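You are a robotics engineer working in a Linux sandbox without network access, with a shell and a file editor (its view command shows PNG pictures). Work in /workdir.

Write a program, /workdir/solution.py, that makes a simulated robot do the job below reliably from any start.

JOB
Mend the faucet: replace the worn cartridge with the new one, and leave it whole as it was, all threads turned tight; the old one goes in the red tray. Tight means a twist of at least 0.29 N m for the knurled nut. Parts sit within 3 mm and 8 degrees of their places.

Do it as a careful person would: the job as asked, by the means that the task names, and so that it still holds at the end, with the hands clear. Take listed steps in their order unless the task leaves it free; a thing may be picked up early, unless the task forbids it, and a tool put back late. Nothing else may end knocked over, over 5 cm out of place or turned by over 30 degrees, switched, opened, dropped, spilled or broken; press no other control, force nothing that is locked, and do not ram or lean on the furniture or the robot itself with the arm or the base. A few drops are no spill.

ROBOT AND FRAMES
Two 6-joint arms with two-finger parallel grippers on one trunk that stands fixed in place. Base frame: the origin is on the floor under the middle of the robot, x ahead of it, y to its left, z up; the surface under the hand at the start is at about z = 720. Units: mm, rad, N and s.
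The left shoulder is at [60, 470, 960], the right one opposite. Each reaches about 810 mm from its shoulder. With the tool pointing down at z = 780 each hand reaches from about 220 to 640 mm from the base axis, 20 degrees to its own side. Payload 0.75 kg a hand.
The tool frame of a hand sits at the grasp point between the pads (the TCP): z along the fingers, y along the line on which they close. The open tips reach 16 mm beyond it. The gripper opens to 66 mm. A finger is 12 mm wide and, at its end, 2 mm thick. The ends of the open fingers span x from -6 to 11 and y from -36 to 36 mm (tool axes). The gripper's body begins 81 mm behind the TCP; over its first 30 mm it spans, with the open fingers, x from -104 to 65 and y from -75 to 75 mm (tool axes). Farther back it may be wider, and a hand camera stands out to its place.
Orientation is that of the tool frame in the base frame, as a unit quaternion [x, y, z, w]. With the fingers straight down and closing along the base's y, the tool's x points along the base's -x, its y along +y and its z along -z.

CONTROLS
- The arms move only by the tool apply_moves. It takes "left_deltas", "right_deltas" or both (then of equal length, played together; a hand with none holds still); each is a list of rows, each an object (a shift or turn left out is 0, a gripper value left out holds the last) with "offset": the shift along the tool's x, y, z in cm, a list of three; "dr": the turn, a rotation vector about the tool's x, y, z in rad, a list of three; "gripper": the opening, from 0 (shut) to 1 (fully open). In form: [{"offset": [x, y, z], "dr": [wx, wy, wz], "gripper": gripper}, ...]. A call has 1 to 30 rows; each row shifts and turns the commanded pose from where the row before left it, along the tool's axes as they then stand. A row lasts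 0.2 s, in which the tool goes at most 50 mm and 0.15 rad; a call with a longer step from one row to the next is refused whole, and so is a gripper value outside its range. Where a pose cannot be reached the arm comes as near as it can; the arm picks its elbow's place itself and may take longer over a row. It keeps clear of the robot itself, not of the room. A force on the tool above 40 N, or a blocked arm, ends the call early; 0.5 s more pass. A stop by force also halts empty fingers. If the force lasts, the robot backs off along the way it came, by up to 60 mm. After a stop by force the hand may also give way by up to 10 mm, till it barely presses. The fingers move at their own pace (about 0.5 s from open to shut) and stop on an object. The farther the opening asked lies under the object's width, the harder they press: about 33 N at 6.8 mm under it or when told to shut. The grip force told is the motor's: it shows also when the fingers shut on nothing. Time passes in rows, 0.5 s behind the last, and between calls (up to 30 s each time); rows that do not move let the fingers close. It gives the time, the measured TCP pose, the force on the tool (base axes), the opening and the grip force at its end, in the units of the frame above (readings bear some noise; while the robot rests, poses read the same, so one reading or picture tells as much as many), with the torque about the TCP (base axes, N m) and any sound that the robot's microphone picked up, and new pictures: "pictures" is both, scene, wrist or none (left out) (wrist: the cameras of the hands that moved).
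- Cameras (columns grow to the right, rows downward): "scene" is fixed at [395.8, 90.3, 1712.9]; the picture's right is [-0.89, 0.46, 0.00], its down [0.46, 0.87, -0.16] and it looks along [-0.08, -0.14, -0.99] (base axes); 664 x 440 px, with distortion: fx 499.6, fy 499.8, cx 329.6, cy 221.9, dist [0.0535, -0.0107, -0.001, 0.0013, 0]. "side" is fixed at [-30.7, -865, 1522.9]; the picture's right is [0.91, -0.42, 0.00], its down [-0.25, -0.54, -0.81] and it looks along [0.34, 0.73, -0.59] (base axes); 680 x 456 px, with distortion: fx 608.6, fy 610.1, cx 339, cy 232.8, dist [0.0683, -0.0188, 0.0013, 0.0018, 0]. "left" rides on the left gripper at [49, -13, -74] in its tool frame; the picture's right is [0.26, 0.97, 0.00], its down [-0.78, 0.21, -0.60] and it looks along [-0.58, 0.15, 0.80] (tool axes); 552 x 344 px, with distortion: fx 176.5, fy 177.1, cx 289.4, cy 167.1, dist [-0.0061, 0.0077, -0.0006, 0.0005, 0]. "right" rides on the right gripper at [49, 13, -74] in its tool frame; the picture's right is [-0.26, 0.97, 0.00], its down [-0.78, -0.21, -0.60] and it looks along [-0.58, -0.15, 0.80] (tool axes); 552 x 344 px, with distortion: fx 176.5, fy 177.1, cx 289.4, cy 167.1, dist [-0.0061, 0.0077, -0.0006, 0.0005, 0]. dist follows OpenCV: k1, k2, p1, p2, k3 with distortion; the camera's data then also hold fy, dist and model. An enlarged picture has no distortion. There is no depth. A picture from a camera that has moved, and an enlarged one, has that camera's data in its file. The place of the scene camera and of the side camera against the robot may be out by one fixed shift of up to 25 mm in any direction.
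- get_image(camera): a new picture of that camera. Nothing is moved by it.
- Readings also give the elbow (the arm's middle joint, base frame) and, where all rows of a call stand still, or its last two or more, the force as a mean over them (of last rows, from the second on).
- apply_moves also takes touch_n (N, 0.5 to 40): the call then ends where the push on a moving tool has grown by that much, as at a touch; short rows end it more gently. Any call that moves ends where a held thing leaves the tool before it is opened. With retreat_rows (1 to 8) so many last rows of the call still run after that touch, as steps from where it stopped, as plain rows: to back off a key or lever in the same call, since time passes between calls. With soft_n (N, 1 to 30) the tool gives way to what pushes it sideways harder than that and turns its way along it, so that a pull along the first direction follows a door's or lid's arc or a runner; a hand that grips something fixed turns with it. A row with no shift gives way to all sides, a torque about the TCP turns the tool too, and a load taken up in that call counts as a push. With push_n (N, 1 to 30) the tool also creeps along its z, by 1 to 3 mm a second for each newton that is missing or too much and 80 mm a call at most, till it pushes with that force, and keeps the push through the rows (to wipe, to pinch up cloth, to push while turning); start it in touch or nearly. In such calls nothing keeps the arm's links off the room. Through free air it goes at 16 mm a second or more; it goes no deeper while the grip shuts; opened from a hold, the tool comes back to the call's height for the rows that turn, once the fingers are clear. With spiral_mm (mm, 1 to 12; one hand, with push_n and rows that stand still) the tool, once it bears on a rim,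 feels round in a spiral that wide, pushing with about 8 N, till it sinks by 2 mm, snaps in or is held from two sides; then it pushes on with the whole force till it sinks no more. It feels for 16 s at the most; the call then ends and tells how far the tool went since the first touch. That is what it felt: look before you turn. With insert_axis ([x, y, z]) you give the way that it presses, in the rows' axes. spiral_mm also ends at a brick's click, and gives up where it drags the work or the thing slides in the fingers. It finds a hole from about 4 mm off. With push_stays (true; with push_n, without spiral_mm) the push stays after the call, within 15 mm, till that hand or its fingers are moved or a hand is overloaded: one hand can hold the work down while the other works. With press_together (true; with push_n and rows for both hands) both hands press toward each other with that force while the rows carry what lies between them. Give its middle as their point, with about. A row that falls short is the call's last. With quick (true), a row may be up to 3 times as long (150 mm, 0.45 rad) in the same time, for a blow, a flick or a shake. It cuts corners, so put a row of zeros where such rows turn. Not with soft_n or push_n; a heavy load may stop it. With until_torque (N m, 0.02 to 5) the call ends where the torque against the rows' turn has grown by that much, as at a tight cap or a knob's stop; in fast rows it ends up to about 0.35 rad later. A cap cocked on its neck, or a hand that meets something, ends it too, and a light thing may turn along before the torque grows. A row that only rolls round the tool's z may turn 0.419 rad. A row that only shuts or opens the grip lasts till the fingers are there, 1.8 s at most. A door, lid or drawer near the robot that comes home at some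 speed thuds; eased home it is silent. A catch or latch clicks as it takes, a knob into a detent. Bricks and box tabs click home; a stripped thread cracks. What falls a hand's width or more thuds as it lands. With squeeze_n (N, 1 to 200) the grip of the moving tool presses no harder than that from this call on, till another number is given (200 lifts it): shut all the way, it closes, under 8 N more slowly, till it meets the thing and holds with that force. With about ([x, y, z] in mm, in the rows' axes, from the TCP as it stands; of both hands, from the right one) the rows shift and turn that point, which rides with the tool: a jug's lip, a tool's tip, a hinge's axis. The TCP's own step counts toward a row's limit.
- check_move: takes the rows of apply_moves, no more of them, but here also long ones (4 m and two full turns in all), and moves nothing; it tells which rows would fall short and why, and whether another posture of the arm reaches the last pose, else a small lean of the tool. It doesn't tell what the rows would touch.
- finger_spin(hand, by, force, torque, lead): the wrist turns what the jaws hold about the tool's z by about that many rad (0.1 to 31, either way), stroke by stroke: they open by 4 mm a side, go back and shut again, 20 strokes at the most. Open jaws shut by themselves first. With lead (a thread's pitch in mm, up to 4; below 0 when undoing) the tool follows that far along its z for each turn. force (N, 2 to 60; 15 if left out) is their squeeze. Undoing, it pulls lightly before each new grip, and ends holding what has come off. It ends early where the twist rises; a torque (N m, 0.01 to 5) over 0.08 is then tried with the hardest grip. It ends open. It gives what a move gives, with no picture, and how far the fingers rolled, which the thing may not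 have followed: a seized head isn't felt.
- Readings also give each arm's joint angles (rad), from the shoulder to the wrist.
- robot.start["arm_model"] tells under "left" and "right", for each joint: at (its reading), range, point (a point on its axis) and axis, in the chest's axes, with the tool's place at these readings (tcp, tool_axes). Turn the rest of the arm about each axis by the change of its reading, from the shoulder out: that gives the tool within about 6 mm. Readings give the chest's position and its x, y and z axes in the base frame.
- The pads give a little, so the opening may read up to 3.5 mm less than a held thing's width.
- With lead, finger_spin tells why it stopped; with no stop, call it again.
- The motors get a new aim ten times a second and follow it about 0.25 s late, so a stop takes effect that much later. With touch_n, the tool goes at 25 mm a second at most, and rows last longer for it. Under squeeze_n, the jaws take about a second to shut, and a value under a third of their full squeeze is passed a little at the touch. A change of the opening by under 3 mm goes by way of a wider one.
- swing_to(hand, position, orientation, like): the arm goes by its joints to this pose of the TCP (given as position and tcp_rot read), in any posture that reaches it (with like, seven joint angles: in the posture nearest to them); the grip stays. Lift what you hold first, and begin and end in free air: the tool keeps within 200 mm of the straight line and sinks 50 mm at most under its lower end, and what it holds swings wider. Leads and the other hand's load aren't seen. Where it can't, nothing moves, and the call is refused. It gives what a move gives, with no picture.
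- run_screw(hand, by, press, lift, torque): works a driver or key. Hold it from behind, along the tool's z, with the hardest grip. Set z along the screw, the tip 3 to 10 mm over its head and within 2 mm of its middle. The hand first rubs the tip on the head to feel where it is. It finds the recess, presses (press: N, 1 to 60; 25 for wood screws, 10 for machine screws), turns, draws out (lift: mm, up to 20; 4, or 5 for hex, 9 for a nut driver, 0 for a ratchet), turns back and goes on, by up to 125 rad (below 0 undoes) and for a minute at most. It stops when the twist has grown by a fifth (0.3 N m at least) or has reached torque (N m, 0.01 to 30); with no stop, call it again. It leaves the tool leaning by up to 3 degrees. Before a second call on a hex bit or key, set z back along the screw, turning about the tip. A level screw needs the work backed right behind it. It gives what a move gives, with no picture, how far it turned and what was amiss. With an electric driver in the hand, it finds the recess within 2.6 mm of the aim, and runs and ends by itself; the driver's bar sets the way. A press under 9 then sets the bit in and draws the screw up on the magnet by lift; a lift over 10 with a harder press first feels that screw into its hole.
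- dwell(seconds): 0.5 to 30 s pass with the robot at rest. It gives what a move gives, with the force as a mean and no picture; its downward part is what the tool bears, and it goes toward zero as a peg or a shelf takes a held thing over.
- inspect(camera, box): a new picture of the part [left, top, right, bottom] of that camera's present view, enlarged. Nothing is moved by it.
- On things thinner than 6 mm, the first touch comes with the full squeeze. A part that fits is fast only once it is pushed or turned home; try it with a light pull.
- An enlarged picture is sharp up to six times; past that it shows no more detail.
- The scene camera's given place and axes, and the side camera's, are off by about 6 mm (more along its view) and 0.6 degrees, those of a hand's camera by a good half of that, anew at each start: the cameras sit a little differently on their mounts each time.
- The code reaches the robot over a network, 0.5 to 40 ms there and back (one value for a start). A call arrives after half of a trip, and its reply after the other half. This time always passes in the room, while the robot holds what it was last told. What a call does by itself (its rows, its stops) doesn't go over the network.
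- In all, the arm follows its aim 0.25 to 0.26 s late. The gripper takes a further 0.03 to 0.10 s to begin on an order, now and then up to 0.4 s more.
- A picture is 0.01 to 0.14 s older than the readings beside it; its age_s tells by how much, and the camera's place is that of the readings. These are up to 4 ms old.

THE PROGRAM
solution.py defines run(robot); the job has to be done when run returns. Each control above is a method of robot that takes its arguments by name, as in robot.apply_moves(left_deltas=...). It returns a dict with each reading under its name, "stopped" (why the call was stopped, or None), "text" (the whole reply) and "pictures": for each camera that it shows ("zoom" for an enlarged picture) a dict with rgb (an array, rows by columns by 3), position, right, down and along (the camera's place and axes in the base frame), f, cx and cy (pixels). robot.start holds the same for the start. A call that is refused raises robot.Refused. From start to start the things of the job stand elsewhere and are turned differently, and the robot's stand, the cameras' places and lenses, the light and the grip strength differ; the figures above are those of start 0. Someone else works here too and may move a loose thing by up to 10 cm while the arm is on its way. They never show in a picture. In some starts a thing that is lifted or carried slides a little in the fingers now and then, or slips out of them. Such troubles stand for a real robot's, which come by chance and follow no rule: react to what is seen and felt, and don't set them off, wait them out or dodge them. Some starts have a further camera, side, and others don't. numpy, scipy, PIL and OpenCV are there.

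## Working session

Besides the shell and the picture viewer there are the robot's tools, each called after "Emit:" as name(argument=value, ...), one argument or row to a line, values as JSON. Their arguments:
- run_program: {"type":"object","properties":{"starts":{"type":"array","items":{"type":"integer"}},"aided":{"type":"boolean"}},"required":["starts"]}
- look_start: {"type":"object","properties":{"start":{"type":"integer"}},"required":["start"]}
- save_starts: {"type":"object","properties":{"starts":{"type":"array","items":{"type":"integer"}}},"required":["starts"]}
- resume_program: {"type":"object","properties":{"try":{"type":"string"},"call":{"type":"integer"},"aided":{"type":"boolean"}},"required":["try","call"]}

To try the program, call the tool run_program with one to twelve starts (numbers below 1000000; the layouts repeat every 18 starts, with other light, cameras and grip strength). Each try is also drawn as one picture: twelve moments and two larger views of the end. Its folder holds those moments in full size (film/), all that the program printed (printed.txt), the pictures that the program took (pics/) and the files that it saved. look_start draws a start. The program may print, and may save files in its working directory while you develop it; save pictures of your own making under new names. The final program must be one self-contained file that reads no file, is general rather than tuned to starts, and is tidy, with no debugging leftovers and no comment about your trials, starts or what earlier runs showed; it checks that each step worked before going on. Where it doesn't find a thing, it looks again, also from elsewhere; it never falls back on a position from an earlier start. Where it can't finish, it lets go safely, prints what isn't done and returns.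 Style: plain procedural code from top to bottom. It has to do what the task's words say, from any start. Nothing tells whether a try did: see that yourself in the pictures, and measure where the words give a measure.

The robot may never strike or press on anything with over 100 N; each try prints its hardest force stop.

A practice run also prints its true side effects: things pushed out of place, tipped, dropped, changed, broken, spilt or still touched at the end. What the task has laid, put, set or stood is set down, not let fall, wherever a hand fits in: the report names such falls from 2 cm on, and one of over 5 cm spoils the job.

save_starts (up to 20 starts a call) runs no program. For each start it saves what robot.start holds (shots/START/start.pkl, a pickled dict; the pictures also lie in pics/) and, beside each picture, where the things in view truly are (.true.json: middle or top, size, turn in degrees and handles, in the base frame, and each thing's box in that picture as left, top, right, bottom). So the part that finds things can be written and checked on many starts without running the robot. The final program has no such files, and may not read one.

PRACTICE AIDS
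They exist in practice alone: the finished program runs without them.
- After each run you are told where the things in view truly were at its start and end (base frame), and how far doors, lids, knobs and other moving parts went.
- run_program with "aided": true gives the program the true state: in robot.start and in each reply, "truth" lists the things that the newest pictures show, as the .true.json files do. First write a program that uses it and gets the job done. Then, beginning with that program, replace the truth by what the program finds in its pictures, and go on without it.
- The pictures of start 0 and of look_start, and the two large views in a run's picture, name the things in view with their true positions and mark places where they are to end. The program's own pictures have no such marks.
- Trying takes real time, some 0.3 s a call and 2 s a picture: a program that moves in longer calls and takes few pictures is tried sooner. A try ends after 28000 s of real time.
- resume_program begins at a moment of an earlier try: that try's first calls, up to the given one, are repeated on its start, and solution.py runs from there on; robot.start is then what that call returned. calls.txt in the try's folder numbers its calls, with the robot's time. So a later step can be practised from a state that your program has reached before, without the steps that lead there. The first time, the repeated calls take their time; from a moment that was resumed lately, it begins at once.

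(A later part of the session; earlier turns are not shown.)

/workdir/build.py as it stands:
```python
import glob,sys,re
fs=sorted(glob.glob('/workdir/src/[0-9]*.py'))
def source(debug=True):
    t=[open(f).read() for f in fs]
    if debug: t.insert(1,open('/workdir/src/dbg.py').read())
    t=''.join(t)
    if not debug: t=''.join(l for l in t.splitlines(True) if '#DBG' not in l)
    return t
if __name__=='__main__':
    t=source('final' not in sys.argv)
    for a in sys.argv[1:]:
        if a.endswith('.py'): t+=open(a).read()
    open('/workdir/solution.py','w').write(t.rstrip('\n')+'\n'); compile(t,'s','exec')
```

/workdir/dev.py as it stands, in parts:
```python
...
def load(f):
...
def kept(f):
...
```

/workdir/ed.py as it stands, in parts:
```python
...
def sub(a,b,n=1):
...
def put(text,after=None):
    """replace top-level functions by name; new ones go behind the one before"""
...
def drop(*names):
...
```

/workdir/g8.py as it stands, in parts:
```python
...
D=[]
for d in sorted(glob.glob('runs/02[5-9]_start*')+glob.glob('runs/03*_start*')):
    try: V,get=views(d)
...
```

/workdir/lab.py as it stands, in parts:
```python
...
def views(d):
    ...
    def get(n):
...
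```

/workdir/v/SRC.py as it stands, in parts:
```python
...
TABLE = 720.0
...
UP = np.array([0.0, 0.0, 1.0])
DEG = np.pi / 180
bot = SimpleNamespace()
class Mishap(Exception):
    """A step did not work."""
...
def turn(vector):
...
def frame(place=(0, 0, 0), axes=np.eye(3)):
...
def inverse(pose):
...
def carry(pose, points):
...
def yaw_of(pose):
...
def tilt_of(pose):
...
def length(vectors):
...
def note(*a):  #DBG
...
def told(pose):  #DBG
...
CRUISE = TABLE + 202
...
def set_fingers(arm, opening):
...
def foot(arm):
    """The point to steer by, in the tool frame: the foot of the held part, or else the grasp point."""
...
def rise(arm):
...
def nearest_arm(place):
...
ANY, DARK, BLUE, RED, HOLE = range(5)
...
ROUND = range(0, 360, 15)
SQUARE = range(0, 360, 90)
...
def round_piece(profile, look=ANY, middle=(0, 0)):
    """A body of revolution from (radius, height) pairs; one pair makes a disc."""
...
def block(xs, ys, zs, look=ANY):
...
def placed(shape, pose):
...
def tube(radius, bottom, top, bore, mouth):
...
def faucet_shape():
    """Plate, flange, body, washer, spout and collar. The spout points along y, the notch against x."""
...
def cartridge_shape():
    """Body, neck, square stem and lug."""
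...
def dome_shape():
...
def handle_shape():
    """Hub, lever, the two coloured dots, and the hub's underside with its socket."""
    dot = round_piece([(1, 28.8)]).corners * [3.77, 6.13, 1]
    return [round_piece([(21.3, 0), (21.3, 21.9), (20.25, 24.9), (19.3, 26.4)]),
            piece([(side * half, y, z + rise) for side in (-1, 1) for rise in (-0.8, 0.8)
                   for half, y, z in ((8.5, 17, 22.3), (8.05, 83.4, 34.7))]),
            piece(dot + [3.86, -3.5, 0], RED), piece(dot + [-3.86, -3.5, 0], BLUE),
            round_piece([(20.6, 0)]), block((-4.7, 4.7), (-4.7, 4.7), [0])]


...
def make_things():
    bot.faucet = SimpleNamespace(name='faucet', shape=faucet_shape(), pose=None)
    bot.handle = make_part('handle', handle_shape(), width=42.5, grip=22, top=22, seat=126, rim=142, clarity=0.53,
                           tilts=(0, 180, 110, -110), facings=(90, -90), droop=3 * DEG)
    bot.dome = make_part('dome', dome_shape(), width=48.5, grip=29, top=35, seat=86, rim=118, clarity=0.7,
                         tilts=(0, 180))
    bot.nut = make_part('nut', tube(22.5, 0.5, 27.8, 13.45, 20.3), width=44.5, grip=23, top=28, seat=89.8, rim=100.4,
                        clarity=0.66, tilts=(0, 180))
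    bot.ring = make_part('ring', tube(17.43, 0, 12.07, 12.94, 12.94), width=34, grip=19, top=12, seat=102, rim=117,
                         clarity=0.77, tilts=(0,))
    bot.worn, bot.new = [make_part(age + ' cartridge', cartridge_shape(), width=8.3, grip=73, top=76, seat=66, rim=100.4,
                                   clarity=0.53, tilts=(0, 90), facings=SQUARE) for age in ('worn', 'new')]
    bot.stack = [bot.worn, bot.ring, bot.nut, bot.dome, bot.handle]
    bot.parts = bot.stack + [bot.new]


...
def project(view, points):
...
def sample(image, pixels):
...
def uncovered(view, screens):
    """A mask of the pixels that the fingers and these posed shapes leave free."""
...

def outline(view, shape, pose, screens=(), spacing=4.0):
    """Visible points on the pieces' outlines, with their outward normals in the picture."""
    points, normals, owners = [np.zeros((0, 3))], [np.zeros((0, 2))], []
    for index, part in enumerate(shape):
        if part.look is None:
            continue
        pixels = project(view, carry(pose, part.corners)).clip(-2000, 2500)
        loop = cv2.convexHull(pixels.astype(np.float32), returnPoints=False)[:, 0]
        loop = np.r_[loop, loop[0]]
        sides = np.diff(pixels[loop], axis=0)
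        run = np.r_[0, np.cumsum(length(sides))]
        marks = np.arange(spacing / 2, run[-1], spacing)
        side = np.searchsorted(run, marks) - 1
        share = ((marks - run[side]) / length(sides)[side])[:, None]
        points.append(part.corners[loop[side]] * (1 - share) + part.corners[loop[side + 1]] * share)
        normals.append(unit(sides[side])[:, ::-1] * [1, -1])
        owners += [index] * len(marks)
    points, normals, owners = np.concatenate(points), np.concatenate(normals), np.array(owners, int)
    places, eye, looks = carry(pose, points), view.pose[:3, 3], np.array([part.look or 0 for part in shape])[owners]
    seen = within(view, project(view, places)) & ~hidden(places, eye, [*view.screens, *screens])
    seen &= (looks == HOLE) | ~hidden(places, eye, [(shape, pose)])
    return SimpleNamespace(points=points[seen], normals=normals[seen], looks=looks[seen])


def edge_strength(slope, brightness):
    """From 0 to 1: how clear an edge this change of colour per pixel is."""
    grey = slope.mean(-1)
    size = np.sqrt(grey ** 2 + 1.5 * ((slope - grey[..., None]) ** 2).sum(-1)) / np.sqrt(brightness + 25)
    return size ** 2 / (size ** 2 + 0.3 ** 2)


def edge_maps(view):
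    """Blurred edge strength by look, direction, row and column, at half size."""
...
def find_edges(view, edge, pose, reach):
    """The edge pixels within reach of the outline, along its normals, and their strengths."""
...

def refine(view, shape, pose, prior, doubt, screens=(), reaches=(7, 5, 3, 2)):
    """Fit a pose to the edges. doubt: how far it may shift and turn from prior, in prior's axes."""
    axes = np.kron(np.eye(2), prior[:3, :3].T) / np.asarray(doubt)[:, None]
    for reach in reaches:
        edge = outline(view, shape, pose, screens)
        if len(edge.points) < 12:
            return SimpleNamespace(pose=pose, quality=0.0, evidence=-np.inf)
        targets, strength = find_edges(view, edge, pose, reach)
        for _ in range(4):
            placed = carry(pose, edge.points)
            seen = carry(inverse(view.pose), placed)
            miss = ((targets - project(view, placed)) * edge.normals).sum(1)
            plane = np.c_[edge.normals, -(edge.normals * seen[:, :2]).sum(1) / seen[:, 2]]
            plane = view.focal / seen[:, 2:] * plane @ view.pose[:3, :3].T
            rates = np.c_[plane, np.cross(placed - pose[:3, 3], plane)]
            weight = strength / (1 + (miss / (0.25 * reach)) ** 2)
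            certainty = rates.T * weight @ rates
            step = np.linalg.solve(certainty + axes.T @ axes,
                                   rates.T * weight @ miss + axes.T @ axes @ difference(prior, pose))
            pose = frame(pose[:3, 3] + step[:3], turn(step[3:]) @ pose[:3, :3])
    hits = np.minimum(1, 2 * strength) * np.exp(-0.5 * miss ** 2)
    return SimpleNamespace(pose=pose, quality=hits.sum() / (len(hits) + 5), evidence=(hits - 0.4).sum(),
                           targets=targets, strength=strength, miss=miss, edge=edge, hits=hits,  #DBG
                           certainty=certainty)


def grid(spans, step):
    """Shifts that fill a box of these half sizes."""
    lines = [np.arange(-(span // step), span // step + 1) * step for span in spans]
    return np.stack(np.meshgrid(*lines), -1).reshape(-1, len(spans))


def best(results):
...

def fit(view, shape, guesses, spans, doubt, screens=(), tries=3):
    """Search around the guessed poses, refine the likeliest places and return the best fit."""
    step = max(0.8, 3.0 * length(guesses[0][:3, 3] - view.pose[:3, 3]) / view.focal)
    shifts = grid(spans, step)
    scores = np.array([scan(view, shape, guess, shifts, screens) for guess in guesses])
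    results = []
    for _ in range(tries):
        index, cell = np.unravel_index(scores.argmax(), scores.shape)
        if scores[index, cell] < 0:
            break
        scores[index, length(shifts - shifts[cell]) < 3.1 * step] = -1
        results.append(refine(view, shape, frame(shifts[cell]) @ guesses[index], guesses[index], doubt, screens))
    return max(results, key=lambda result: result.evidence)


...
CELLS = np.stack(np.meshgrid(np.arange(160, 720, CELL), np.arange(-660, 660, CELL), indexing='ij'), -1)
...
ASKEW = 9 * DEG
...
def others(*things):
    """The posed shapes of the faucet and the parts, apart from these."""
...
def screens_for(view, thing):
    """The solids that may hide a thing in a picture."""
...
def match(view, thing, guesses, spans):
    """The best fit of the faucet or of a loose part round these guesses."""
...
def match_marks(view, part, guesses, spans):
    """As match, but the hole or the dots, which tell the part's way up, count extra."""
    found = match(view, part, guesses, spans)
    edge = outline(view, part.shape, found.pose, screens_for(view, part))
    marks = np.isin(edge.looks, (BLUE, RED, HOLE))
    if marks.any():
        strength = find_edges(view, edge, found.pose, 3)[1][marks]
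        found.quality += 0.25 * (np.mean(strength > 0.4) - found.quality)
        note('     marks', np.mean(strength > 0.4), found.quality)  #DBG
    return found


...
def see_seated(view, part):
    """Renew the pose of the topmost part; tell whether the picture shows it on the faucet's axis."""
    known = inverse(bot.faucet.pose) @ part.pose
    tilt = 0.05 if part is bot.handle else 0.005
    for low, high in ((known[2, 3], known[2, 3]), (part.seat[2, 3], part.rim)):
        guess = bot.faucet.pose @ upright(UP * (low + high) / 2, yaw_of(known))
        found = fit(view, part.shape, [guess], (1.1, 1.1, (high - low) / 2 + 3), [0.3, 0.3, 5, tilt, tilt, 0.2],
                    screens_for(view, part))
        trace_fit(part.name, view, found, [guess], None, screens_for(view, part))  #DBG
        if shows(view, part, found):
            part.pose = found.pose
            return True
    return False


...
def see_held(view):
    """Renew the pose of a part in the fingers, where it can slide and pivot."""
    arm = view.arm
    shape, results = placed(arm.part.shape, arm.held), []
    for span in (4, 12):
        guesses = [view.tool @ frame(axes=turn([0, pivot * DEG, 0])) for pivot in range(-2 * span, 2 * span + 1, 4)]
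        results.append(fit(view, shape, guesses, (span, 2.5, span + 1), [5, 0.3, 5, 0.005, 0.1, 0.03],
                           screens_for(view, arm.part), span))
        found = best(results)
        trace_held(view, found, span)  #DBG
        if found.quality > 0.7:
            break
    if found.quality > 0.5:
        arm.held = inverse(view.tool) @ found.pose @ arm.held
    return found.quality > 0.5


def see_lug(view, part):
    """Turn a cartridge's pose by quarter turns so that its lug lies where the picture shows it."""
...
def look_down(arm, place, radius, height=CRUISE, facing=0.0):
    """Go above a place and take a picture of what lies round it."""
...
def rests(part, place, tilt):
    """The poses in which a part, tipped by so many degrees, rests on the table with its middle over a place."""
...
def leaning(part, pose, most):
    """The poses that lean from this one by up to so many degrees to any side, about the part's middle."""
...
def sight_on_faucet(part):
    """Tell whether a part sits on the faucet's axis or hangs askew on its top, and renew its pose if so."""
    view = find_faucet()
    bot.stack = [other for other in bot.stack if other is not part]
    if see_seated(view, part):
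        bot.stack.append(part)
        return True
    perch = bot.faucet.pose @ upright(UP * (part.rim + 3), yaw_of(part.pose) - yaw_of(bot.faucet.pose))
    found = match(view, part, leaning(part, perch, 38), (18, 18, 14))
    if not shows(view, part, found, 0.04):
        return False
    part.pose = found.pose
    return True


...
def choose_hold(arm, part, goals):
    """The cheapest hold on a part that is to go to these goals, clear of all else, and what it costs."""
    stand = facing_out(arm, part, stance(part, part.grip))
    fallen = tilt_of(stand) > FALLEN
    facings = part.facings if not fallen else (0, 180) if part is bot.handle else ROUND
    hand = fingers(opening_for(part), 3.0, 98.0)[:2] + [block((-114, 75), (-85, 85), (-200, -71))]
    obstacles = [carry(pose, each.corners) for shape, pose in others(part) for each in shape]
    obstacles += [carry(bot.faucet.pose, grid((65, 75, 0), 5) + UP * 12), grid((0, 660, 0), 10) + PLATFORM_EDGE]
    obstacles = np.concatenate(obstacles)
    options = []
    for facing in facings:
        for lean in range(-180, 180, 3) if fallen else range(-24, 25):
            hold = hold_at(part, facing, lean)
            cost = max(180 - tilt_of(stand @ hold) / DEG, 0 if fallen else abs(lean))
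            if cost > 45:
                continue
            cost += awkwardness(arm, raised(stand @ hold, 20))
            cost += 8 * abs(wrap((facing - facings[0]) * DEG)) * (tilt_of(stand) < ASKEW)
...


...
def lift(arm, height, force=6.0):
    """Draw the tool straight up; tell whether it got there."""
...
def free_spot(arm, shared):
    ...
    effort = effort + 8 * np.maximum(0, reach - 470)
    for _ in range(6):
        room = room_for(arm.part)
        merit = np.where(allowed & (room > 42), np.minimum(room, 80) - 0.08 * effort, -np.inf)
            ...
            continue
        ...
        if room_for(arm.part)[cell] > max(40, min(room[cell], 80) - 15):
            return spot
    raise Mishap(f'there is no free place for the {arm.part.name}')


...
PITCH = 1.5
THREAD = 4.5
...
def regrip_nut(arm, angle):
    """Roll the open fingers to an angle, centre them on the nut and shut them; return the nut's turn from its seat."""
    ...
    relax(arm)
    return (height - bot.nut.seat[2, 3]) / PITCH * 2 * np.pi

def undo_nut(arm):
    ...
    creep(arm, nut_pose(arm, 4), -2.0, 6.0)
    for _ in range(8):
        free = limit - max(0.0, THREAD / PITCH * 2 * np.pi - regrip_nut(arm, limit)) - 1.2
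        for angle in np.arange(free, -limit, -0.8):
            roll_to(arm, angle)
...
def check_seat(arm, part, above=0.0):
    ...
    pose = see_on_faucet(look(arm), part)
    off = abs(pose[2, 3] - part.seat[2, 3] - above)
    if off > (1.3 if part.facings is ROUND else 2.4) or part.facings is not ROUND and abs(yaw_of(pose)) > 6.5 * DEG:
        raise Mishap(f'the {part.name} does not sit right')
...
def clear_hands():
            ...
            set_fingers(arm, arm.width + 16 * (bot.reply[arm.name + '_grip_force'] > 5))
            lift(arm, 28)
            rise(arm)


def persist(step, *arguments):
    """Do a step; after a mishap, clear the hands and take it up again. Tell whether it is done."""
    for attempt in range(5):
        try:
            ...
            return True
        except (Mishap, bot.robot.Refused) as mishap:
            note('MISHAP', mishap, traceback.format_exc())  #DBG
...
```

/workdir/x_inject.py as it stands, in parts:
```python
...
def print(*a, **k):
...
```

```bash
cd /workdir && cat > e4.py <<'E'
from ed import *
sub('''def refine(view, shape, pose, prior, doubt, screens=(), reaches=(7, 5, 3, 2)):
    """Fit a pose to the edges. doubt: how far it may shift and turn from prior, in prior's axes."""
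    axes = np.kron(np.eye(2), prior[:3, :3].T) / np.asarray(doubt)[:, None]
    for reach in reaches:''','''def refine(view, shape, pose, prior, doubt, screens, basis):
    """Fit a pose to the edges. doubt: how far it may shift and turn from prior, along the axes of basis."""
    axes = np.kron(np.eye(2), basis.T) / np.asarray(doubt)[:, None]
    for reach in (7, 5, 3, 2):''')
sub('def fit(view, shape, guesses, spans, doubt, screens=(), tries=3):','def fit(view, shape, guesses, spans, doubt, screens=(), tries=3, basis=np.eye(3)):')
sub('''        results.append(refine(view, shape, frame(shifts[cell]) @ guesses[index], guesses[index], doubt, screens))''',
'''        guess = guesses[index]
        results.append(refine(view, shape, frame(shifts[cell]) @ guess, guess, doubt, screens, basis))''')
sub('screens_for(view, arm.part), span))','screens_for(view, arm.part), span, view.tool[:3, :3]))')
sub('block((-4.7, 4.7), (-4.7, 4.7), [0])]','block((-4.7, 4.7), (-4.7, 4.7), [0], DARK)]')
sub('''"""As match, but the hole or the dots, which tell the part's way up, count extra."""''','''"""As match, but a hole or the handle's dots, which tell the part's way up, count extra."""''')
sub('np.isin(edge.looks, (BLUE, RED, HOLE))','edge.looks != ANY')
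sub('tilts=(0, 180, 110, -110)','tilts=(0, 180, 110, -110, 55, -55)')
# seat check
sub('''    off = abs(pose[2, 3] - part.seat[2, 3] - above)
    if off > (1.3 if part.facings is ROUND else 2.4) or part.facings is not ROUND and abs(yaw_of(pose)) > 6.5 * DEG:''',
'''    tolerance = 1.5 if part.facings is ROUND else 2.4 if part.facings is SQUARE else 4.5
    turned = part.facings is not ROUND and abs(yaw_of(pose)) > 6.5 * DEG
    if turned or abs(pose[2, 3] - part.seat[2, 3] - above) > tolerance:''')
# spots
sub('''            return spot
    raise Mishap(f'there is no free''','''            return spot
        allowed &= length(CELLS - CELLS[cell]) > 40
    raise Mishap(f'there is no free''')
sub('''    for _ in range(6):
        room = room_for''','''    for _ in range(10):
        room = room_for''')
# nut
sub('''        free = limit - max(0.0, THREAD / PITCH * 2 * np.pi - regrip_nut(arm, limit)) - 1.2
        for angle''','''        left = max(0.0, THREAD / PITCH * 2 * np.pi - regrip_nut(arm, limit))
        free = limit if stroke == 0 and left < 2 else limit - left - 1.2
        for angle''')
sub('''    for _ in range(8):
        left = max(0.0''','''    for stroke in range(8):
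        left = max(0.0''')
sub('''            lift(arm, 28)
            rise(arm)
''','''            lift(arm, 28)
            rise(arm)
        set_fingers(arm, 66)
''')
sub('for attempt in range(5):','for attempt in range(7):')
E
python3 e4.py; sed -i "s/glob.glob('runs\/02\[5-9\]_start\*')+glob.glob('runs\/03\*_start\*')/glob.glob('runs\/02[89]_start*')+glob.glob('runs\/03*_start*')/; /^ims=/,\$d" g8.py; python3 g8.py; cat > g9.py <<'E'
import lab
from lab import *
make_things(); D=pickle.load(open('ud.pkl','rb')); R={}; ims=[];L=[]
lab.note=lab.trace_fit=lambda *a:None
for d,n,name,k,v,place,screens,t in D[::-1]:
    v.maps=None; p=bot.handle
    if '111' in d: k='x'
    if name!='handle' or len(R.get(k,[]))>11 or k==90 and '58' in d: continue
    lab.screens_for=lambda *a: screens
    F=[match_marks(v,p,rests(p,place,tilt),(8,8,8)) for tilt in p.tilts]
    R.setdefault(k,[]).append([f.quality for f in F]); f=best(F)
    if '111' in d and n==50:
        F=[match_marks(v,p,rests(p,np.array([480,-85.]),tilt),(12,12,8)) for tilt in p.tilts]
        print([round(f.quality,2) for f in F],tilt_of(best(F).pose)/DEG,told(best(F).pose))
    v.maps=None
for k,r in sorted(R.items(),key=str): print(k,len(r),*np.percentile(r,[0,100],axis=0).T.round(2))
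E
time python3 g9.py | cut -c1-250 | tail -20
```

```text
Counter({('handle', 'none'): 35, ('handle', 0): 27, ('dome', 0): 22, ('nut', 0): 19, ('nut', 'none'): 17, ('handle', 90): 13, ('dome', 'none'): 12, ('handle', 180): 5, ('nut', 45): 1, ('nut', 180): 1, ('dome', 180): 1})
[np.float64(0.57), np.float64(0.41), np.float64(0.66), np.float64(0.59), np.float64(0.45), np.float64(0.48)] 109.12053148653806 [468.55 -86.13 742.64  51.52  16.62  17.41]
none 12 [0.39 0.86] [0.37 0.64] [0.34 0.65] [0.35 0.63] [0.34 0.55] [0.4  0.62]
x 8 [0.31 0.55] [0.25 0.38] [0.31 0.66] [0.32 0.63] [0.37 0.58] [0.34 0.57]
0 12 [0.8  0.84] [0.53 0.64] [0.37 0.57] [0.47 0.63] [0.42 0.59] [0.42 0.53]
180 5 [0.54 0.64] [0.72 0.87] [0.47 0.58] [0.4  0.59] [0.36 0.43] [0.49 0.72]
90 6 [0.44 0.54] [0.48 0.57] [0.81 0.89] [0.42 0.7 ] [0.52 0.7 ] [0.44 0.58]
real	2m12.565s
user	2m12.186s
sys	0m0.548s
```

```bash
cd /workdir && cat > g12.py <<'E'
import lab
from lab import *
V,get=views('runs/032_start111'); F=kept('runs/032_start111/fits.pkl'); p=bot.handle
lab.note=lab.trace_fit=lambda *a:None
for n in (44,45,50,51):
    v=get(n); screens=[f for f in F if f[0]==n][0][3][2]; lab.screens_for=lambda *a: screens
    R=[match_marks(v,p,rests(p,np.array([480,-85.]),tilt),(15,15,8)) for tilt in (0,15,30,45,60,-30,110,-110)]
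    print(n,np.round([f.quality for f in R],2),round(tilt_of(best(R).pose)/DEG),told(best(R).pose))
E
python3 g12.py
```

```text
44 [0.59 0.71 0.77 0.76 0.72 0.55 0.6  0.6 ] 37 [473.72 -85.13 725.78  31.78  13.07  15.79]
45 [0.53 0.76 0.74 0.71 0.55 0.57 0.55 0.56] 34 [477.36 -82.67 717.18  26.89  18.07  13.07]
50 [0.57 0.77 0.77 0.72 0.48 0.46 0.66 0.59] 33 [477.86 -84.04 711.95  26.4   16.2   12.56]
51 [0.41 0.53 0.72 0.73 0.62 0.55 0.54 0.58] 44 [471.47 -86.51 734.05  34.44  20.22  14.63]
```

```bash
cd /workdir && cat > e5.py <<'E'
from ed import *
put('''
def make_part(name, shape, facings=ROUND, droop=0.0, **figures):
    """width: what the fingers read when they hold it.
    grip, top: heights of the grasp point and of the gripped face's end above the part's foot.
    home, rim: heights of its foot on the faucet when it is home and when it first meets its counterpart.
    seated, loose: the qualities of a fit that tell it from other things, on the faucet and on the table.
    tilts: the angles, in degrees, at which it may come to rest on the table.
    facings: the yaws, in degrees, at which the fingers can hold it, the best first."""
    return SimpleNamespace(name=name, shape=shape, facings=facings, pose=None, failed_lines=[],
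                           seat=frame(UP * figures['home'], turn([-droop, 0, 0])),
                           middle=UP * shape[0].corners[:, 2].max() / 2, **figures)


def make_things():
    bot.faucet = SimpleNamespace(name='faucet', shape=faucet_shape(), pose=None)
    bot.handle = make_part('handle', handle_shape(), (90, -90), 3 * DEG, tilts=(0, 180, 110, -110, 35, -35),
                           width=42.5, grip=22, top=22, home=126, rim=142, seated=0.53, loose=0.7)
    bot.dome = make_part('dome', dome_shape(), tilts=(0, 180),
                         width=48.5, grip=29, top=35, home=86, rim=118, seated=0.7, loose=0.65)
    bot.nut = make_part('nut', tube(22.5, 0.5, 27.8, 13.45, 20.3), tilts=(0, 180),
                        width=44.5, grip=23, top=28, home=89.8, rim=100.4, seated=0.66, loose=0.68)
    bot.ring = make_part('ring', tube(17.43, 0, 12.07, 12.94, 12.94), tilts=(0,),
                         width=34, grip=19, top=12, home=102, rim=117, seated=0.77, loose=0.72)
    bot.worn, bot.new = [make_part(name, cartridge_shape(), SQUARE, tilts=(0, 90),
                                   width=8.3, grip=73, top=76, home=66, rim=100.4, seated=0.53, loose=0.62)
                         for name in ('worn cartridge', 'new cartridge')]
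    bot.stack = [bot.worn, bot.ring, bot.nut, bot.dome, bot.handle]
    bot.parts = bot.stack + [bot.new]


def shows(view, part, found, least):
    """Tell whether a fit is clear enough. A cartridge's neck must also be of one colour: blue for the new one only."""
    if part.facings is SQUARE:
        neck = sample(view.image, project(view, carry(found.pose, round_piece([(11, 38)]).corners)[None]))[0]
        dark, bright = np.percentile(neck.mean(1), (10, 90))
        red, _, blue = np.median(neck, axis=0)
        if bright > 6 * dark or (blue > 0.95 * red) != (part is bot.new):
            return False
    return found.quality > least
''')
put('''
def match_resting(view, part, place, spans):
    """The best fit of a part that rests near a place, any way up."""
    results = []
    for tilt in part.tilts:
        results.append(match_marks(view, part, rests(part, place, tilt), spans))
        if results[-1].quality > 0.8:
            break
    return best(results)


def sight_part(part, place, span):
    """Tell whether a part rests within span of a place, and renew its pose if so."""
    radius = 95 if part is bot.handle else 50
    view = look_down(nearest_arm(place), np.r_[place[:2], TABLE + 20], radius + span, CRUISE + span)
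    edge_maps(view)[:] *= cv2.pyrDown(uncovered(view, others(part, bot.faucet)))
    found = match_resting(view, part, place, (span, span, 0))
    for facing in (0.0, 1.5, -1.5):
        if found.quality < part.loose - 0.15:
            return False
        place = carry(found.pose, part.middle)
        view = look_down(nearest_arm(place), place + UP * 12, radius, facing=facing)
        found = match_resting(view, part, place, (8, 8, 8))
        if found.quality < part.loose + 0.05:
            tipped = match_marks(view, part, leaning(part, found.pose, 25), (8, 8, 8))
            found = tipped if tipped.quality > found.quality + 0.1 else found
        if any(length((pose[:3, 3] - place)[:2]) < 25 for _, pose in others(part)):
            return False
        if shows(view, part, found, part.loose):
            part.pose = found.pose
            if part.facings is not SQUARE or tilt_of(part.pose) > ASKEW or see_lug(view, part):
                return True
    return False
''','leaning')
sub('if shows(view, part, found):','if shows(view, part, found, part.seated):')
sub('shows(view, part, found, 0.04)','shows(view, part, found, part.seated + 0.04)')
sub('part.seat[2, 3]','part.home',3)
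sub('bot.nut.seat[2, 3]','bot.nut.home')
sub('            if cost > 45:\n','            if cost > (45 if fallen else 56):\n')
sub('except (Mishap, bot.robot.Refused) as mishap:','except (Mishap, bot.robot.Refused, ValueError, cv2.error) as mishap:')
E
python3 e5.py; grep -n "clarity\|\.seat\b" src/*.py | cut -c1-140; python3 build.py x_inject.py; python3 - <<'E'
from lab import *
import glob
R={}
for d in sorted(glob.glob('runs/032_start*')):
    V={x[0]:x[-1] for x in kept(d+'/views.pkl')}; seen=set()
    for n,name,f,args in kept(d+'/fits.pkl'):
        if name=='faucet' or (n,name) in seen or '111' in d: continue
        seen.add((n,name))
        kind='held' if args[1]=='held' else 'seat' if args[1] is None else 'see' if 'sight_part' not in V[n] else 'close' if args[1][2]==8 else 'wide'
        R.setdefault((kind,name),[]).append(f.quality)
for k,r in sorted(R.items()): print(k,len(r),np.sort(r)[:4].round(2),np.median(r).round(2))
E
```

```text
src/45_calibrate.py:28:    return sum([placed(part.shape, part.seat) for part in bot.stack[-2:]], bot.faucet.shape)
src/45_calibrate.py:91:        part.pose = bot.faucet.pose @ part.seat
src/50_seeing.py:155:    tipped = frame(axes=turn([0, tilt * DEG, 0]) @ (part.seat[:3, :3] if tilt else np.eye(3))) @ frame(-part.middle)
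('close', 'dome') 12 [0.5  0.71 0.75 0.79] 0.8
('close', 'handle') 11 [0.67 0.68 0.7  0.74] 0.76
('close', 'new cartridge') 23 [0.78 0.79 0.83 0.84] 0.87
('close', 'nut') 11 [0.9  0.92 0.92 0.92] 0.92
('close', 'ring') 13 [0.74 0.75 0.76 0.76] 0.77
('close', 'worn cartridge') 30 [0.78 0.79 0.8  0.81] 0.87
('held', 'dome') 66 [0.45 0.7  0.75 0.76] 0.86
('held', 'handle') 78 [0.64 0.65 0.66 0.66] 0.74
('held', 'new cartridge') 36 [0.74 0.77 0.77 0.78] 0.83
('held', 'nut') 66 [0.81 0.81 0.81 0.81] 0.85
('held', 'ring') 69 [0.81 0.82 0.82 0.82] 0.88
('held', 'worn cartridge') 60 [0.7  0.7  0.72 0.73] 0.82
('seat', 'dome') 44 [0.81 0.82 0.83 0.83] 0.87
('seat', 'handle') 60 [0.57 0.58 0.63 0.63] 0.75
('seat', 'new cartridge') 11 [0.71 0.71 0.73 0.73] 0.79
('seat', 'nut') 138 [0.32 0.83 0.83 0.83] 0.89
('seat', 'ring') 44 [0.89 0.89 0.89 0.9 ] 0.92
('seat', 'worn cartridge') 33 [0.65 0.67 0.69 0.7 ] 0.79
('see', 'dome') 33 [0.69 0.73 0.75 0.75] 0.82
('see', 'handle') 33 [0.27 0.65 0.68 0.69] 0.77
('see', 'new cartridge') 25 [0.75 0.77 0.79 0.81] 0.84
('see', 'nut') 33 [0.84 0.85 0.87 0.87] 0.9
('see', 'ring') 37 [0.26 0.77 0.79 0.79] 0.83
('see', 'worn cartridge') 38 [0.76 0.76 0.77 0.79] 0.84
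('wide', 'dome') 11 [0.6  0.61 0.63 0.64] 0.76
('wide', 'handle') 11 [0.65 0.71 0.71 0.73] 0.75
('wide', 'new cartridge') 23 [0.77 0.77 0.8  0.8 ] 0.83
('wide', 'nut') 11 [0.88 0.9  0.9  0.9 ] 0.92
('wide', 'ring') 14 [0.14 0.76 0.76 0.77] 0.8
('wide', 'worn cartridge') 30 [0.78 0.8  0.81 0.81] 0.85
```

```bash
cd /workdir && cat > g13.py <<'E'
import lab,sys
from lab import *
import glob
src=build.source(); a=src.index('def outline('); b=src.index('def edge_strength')
t=src[a:b].replace("    places, eye, looks =","""    lk=np.array([part.look or 0 for part in shape])[owners]; e=carry(inverse(pose),view.pose[:3,3])
    if HELD is not None: pts=carry(inverse(HELD),points); e=carry(inverse(HELD),e); ax=HELD[:3,2]
    else: pts=points; ax=UP
    points=points-TH*ax*((lk==HOLE)&((((e-pts)*pts)[:,:2].sum(1)<0)==(e[2]>pts[:,2])))[:,None]
    places, eye, looks =""")
exec(t,vars(lab)); R={}; NAME=sys.argv[1]
for d in sorted(glob.glob('runs/032_start*'))+['runs/031_start71']:
    V,get=views(d); seen=set(); p=getattr(bot,NAME); cnt={}
    for n,name,f,args in kept(d+'/fits.pkl'):
        if name!=NAME or (n,name) in seen or '111' in d: continue
        seen.add((n,name))
        if '71' in d and n!=181: continue
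        kind='held' if args[1]=='held' else 'seat' if args[1] is None else 'see' if 'sight_part' not in V[n][5] else 'close' if args[1][2]==8 else 'wide'
        cnt[kind]=cnt.get(kind,0)+1
        if cnt[kind]>2 and f.quality>.7: continue
        v=get(n); row=[]; P=[]
        for lab.TH in (0,2,3,4):
            lab.HELD=None
            if kind=='held':
                lab.HELD=held=inverse(v.tool)@args[0][0]; g=fit(v,placed(p.shape,held),[v.tool @ frame(axes=turn([0, q * DEG, 0])) for q in range(-8,9,4)],(4,2.5,5),[5,.3,5,.005,.1,.03],args[2],4,v.tool[:3,:3]); g.pose=g.pose@held
            elif kind=='seat': g=fit(v,p.shape,args[0],(1.1,1.1,4),[.3,.3,5,.005,.005,.2],args[2])
            else: g=fit(v,p.shape,args[0],args[1],[50,50,5,.005,.005,.2],args[2],5)
            row.append(g.quality)
        R.setdefault(kind,[]).append(row)
        if f.quality<.6: print(d,n,kind,np.round(row,2))
for k,r in R.items(): print(NAME,k,len(r),*np.percentile(r,[0,50],axis=0).T.round(2))
E
(python3 g13.py dome > o1.txt 2>&1 &  python3 g13.py nut > o2.txt 2>&1; wait); tail -12 o1.txt; tail -12 o2.txt
```

```text
runs/032_start104 41 held [0.45 0.59 0.58 0.53]
runs/032_start106 134 wide [0.6  0.56 0.57 0.61]
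runs/032_start110 137 close [0.5  0.5  0.58 0.61]
runs/031_start71 181 close [0.56 0.76 0.77 0.81]
dome seat 22 [0.81 0.87] [0.76 0.81] [0.74 0.8 ] [0.73 0.82]
dome held 22 [0.45 0.87] [0.59 0.76] [0.58 0.75] [0.53 0.76]
dome see 22 [0.69 0.82] [0.6  0.71] [0.62 0.72] [0.64 0.72]
dome wide 11 [0.6  0.76] [0.56 0.71] [0.57 0.71] [0.58 0.73]
dome close 13 [0.5 0.8] [0.5  0.73] [0.58 0.74] [0.61 0.77]
runs/032_start104 58 seat [0.31 0.33 0.31 0.32]
nut seat 23 [0.31 0.93] [0.33 0.91] [0.31 0.91] [0.32 0.91]
nut held 22 [0.8  0.84] [0.78 0.84] [0.77 0.81] [0.78 0.83]
nut see 22 [0.84 0.89] [0.84 0.89] [0.82 0.89] [0.83 0.89]
nut wide 11 [0.88 0.92] [0.85 0.89] [0.83 0.87] [0.83 0.88]
nut close 11 [0.9  0.92] [0.85 0.9 ] [0.84 0.89] [0.85 0.89]
```

```bash
cd /workdir && cat > g13.py <<'E'
import lab,sys
from lab import *
import glob
src=build.source(); a=src.index('def refine('); b=src.index('def grid')
exec(src[a:b].replace('(7, 5, 3, 2)','TH'),vars(lab)); R={}
for d in sorted(glob.glob('runs/032_start*'))+['runs/031_start71']:
    V,get=views(d); seen=set(); cnt={}
    for n,name,f,args in kept(d+'/fits.pkl'):
        if name.split()[0] not in sys.argv or (n,name) in seen or '111' in d: continue
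        seen.add((n,name)); p=getattr(bot,name.split()[0])
        if '71' in d and n!=181 or f.quality<.35: continue
        kind='held' if args[1]=='held' else 'seat' if args[1] is None else 'see' if 'sight_part' not in V[n][5] else 'close' if args[1][2]==8 else 'wide'
        cnt[kind,name]=cnt.get((kind,name),0)+1
        if cnt[kind,name]>2 and f.quality>.7: continue
        v=get(n); row=[]; P=[]; tl=.005 if name!='handle' else .05 if kind=='seat' else .08
        for lab.TH in ((7,5,3,2),(3,3,2,2)):
            if kind=='held':
                held=inverse(v.tool)@args[0][0]; g=fit(v,placed(p.shape,held),[v.tool @ frame(axes=turn([0, q * DEG, 0])) for q in range(-8,9,4)],(4,2.5,5),[5,.3,5,.005,.1,.03],args[2],4,v.tool[:3,:3]); g.pose=g.pose@held
            elif kind=='seat': g=fit(v,p.shape,args[0],(1.1,1.1,4),[.3,.3,5,tl,tl,.2],args[2])
            else: g=fit(v,p.shape,args[0],args[1],[50,50,5,tl,tl,.2],args[2],5)
            row.append(g.quality)
        R.setdefault((name,kind),[]).append(row+[max(row)])
for k,r in sorted(R.items()): print(k,len(r),*np.percentile(r,[0,50],axis=0).T.round(2))
E
(python3 g13.py dome ring > o1.txt 2>&1 &  python3 g13.py handle worn > o2.txt 2>&1; wait); tail -12 o1.txt; tail -12 o2.txt
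```

```text
('dome', 'close') 13 [0.5 0.8] [0.51 0.8 ] [0.51 0.8 ]
('dome', 'held') 22 [0.45 0.87] [0.46 0.87] [0.46 0.87]
('dome', 'seat') 22 [0.81 0.87] [0.82 0.87] [0.82 0.87]
('dome', 'see') 22 [0.69 0.82] [0.68 0.82] [0.69 0.83]
('dome', 'wide') 11 [0.6  0.76] [0.6  0.77] [0.61 0.77]
('ring', 'close') 12 [0.74 0.77] [0.74 0.77] [0.74 0.77]
('ring', 'held') 22 [0.82 0.87] [0.81 0.87] [0.82 0.87]
('ring', 'seat') 22 [0.89 0.92] [0.88 0.92] [0.89 0.92]
('ring', 'see') 22 [0.77 0.84] [0.77 0.83] [0.77 0.84]
('ring', 'wide') 12 [0.76 0.81] [0.76 0.81] [0.76 0.81]
('handle', 'close') 11 [0.67 0.76] [0.59 0.76] [0.68 0.76]
('handle', 'held') 34 [0.64 0.7 ] [0.62 0.7 ] [0.64 0.7 ]
('handle', 'seat') 28 [0.57 0.76] [0.41 0.75] [0.57 0.76]
('handle', 'see') 23 [0.65 0.77] [0.66 0.77] [0.66 0.77]
('handle', 'wide') 11 [0.65 0.75] [0.66 0.75] [0.66 0.76]
('worn cartridge', 'close') 21 [0.78 0.86] [0.78 0.86] [0.78 0.86]
('worn cartridge', 'held') 22 [0.7 0.8] [0.71 0.8 ] [0.71 0.8 ]
('worn cartridge', 'seat') 23 [0.66 0.77] [0.66 0.78] [0.66 0.78]
('worn cartridge', 'see') 20 [0.76 0.83] [0.76 0.83] [0.76 0.83]
('worn cartridge', 'wide') 21 [0.78 0.85] [0.77 0.85] [0.78 0.85]
```

```bash
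cd /workdir && cat > e6.py <<'E'
from ed import *
drop('match_marks')
put('''
def weigh_marks(view, part, found):
    """Let a hole or the handle's dots, which tell a part and its way up, count extra in a fit's quality."""
    edge = outline(view, part.shape, found.pose, screens_for(view, part))
    marks = edge.looks != ANY
    if marks.any():
        strength = find_edges(view, edge, found.pose, 3)[1][marks]
        found.quality += 0.25 * (np.mean(strength > 0.4) - found.quality)
        note('     marks', np.mean(strength > 0.4), found.quality)  #DBG
    return found
''','match')
sub('match_marks(view, part, rests(part, place, tilt), spans))','weigh_marks(view, part, match(view, part, rests(part, place, tilt), spans)))')
sub('match_marks(view, part, leaning(part, found.pose, 25), (8, 8, 8))','weigh_marks(view, part, match(view, part, leaning(part, found.pose, 25), (8, 8, 8)))')
sub('if shows(view, part, found, part.seated):','if shows(view, part, weigh_marks(view, part, found) if part is bot.handle else found, part.seated):')
sub('seated=0.77, loose=0.72','seated=0.77, loose=0.66')
sub('seated=0.7, loose=0.65','seated=0.7, loose=0.63')
sub('seated=0.53, loose=0.7','seated=0.57, loose=0.7')
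E
python3 e6.py; python3 build.py x_inject.py
```

```text
(no output)
```

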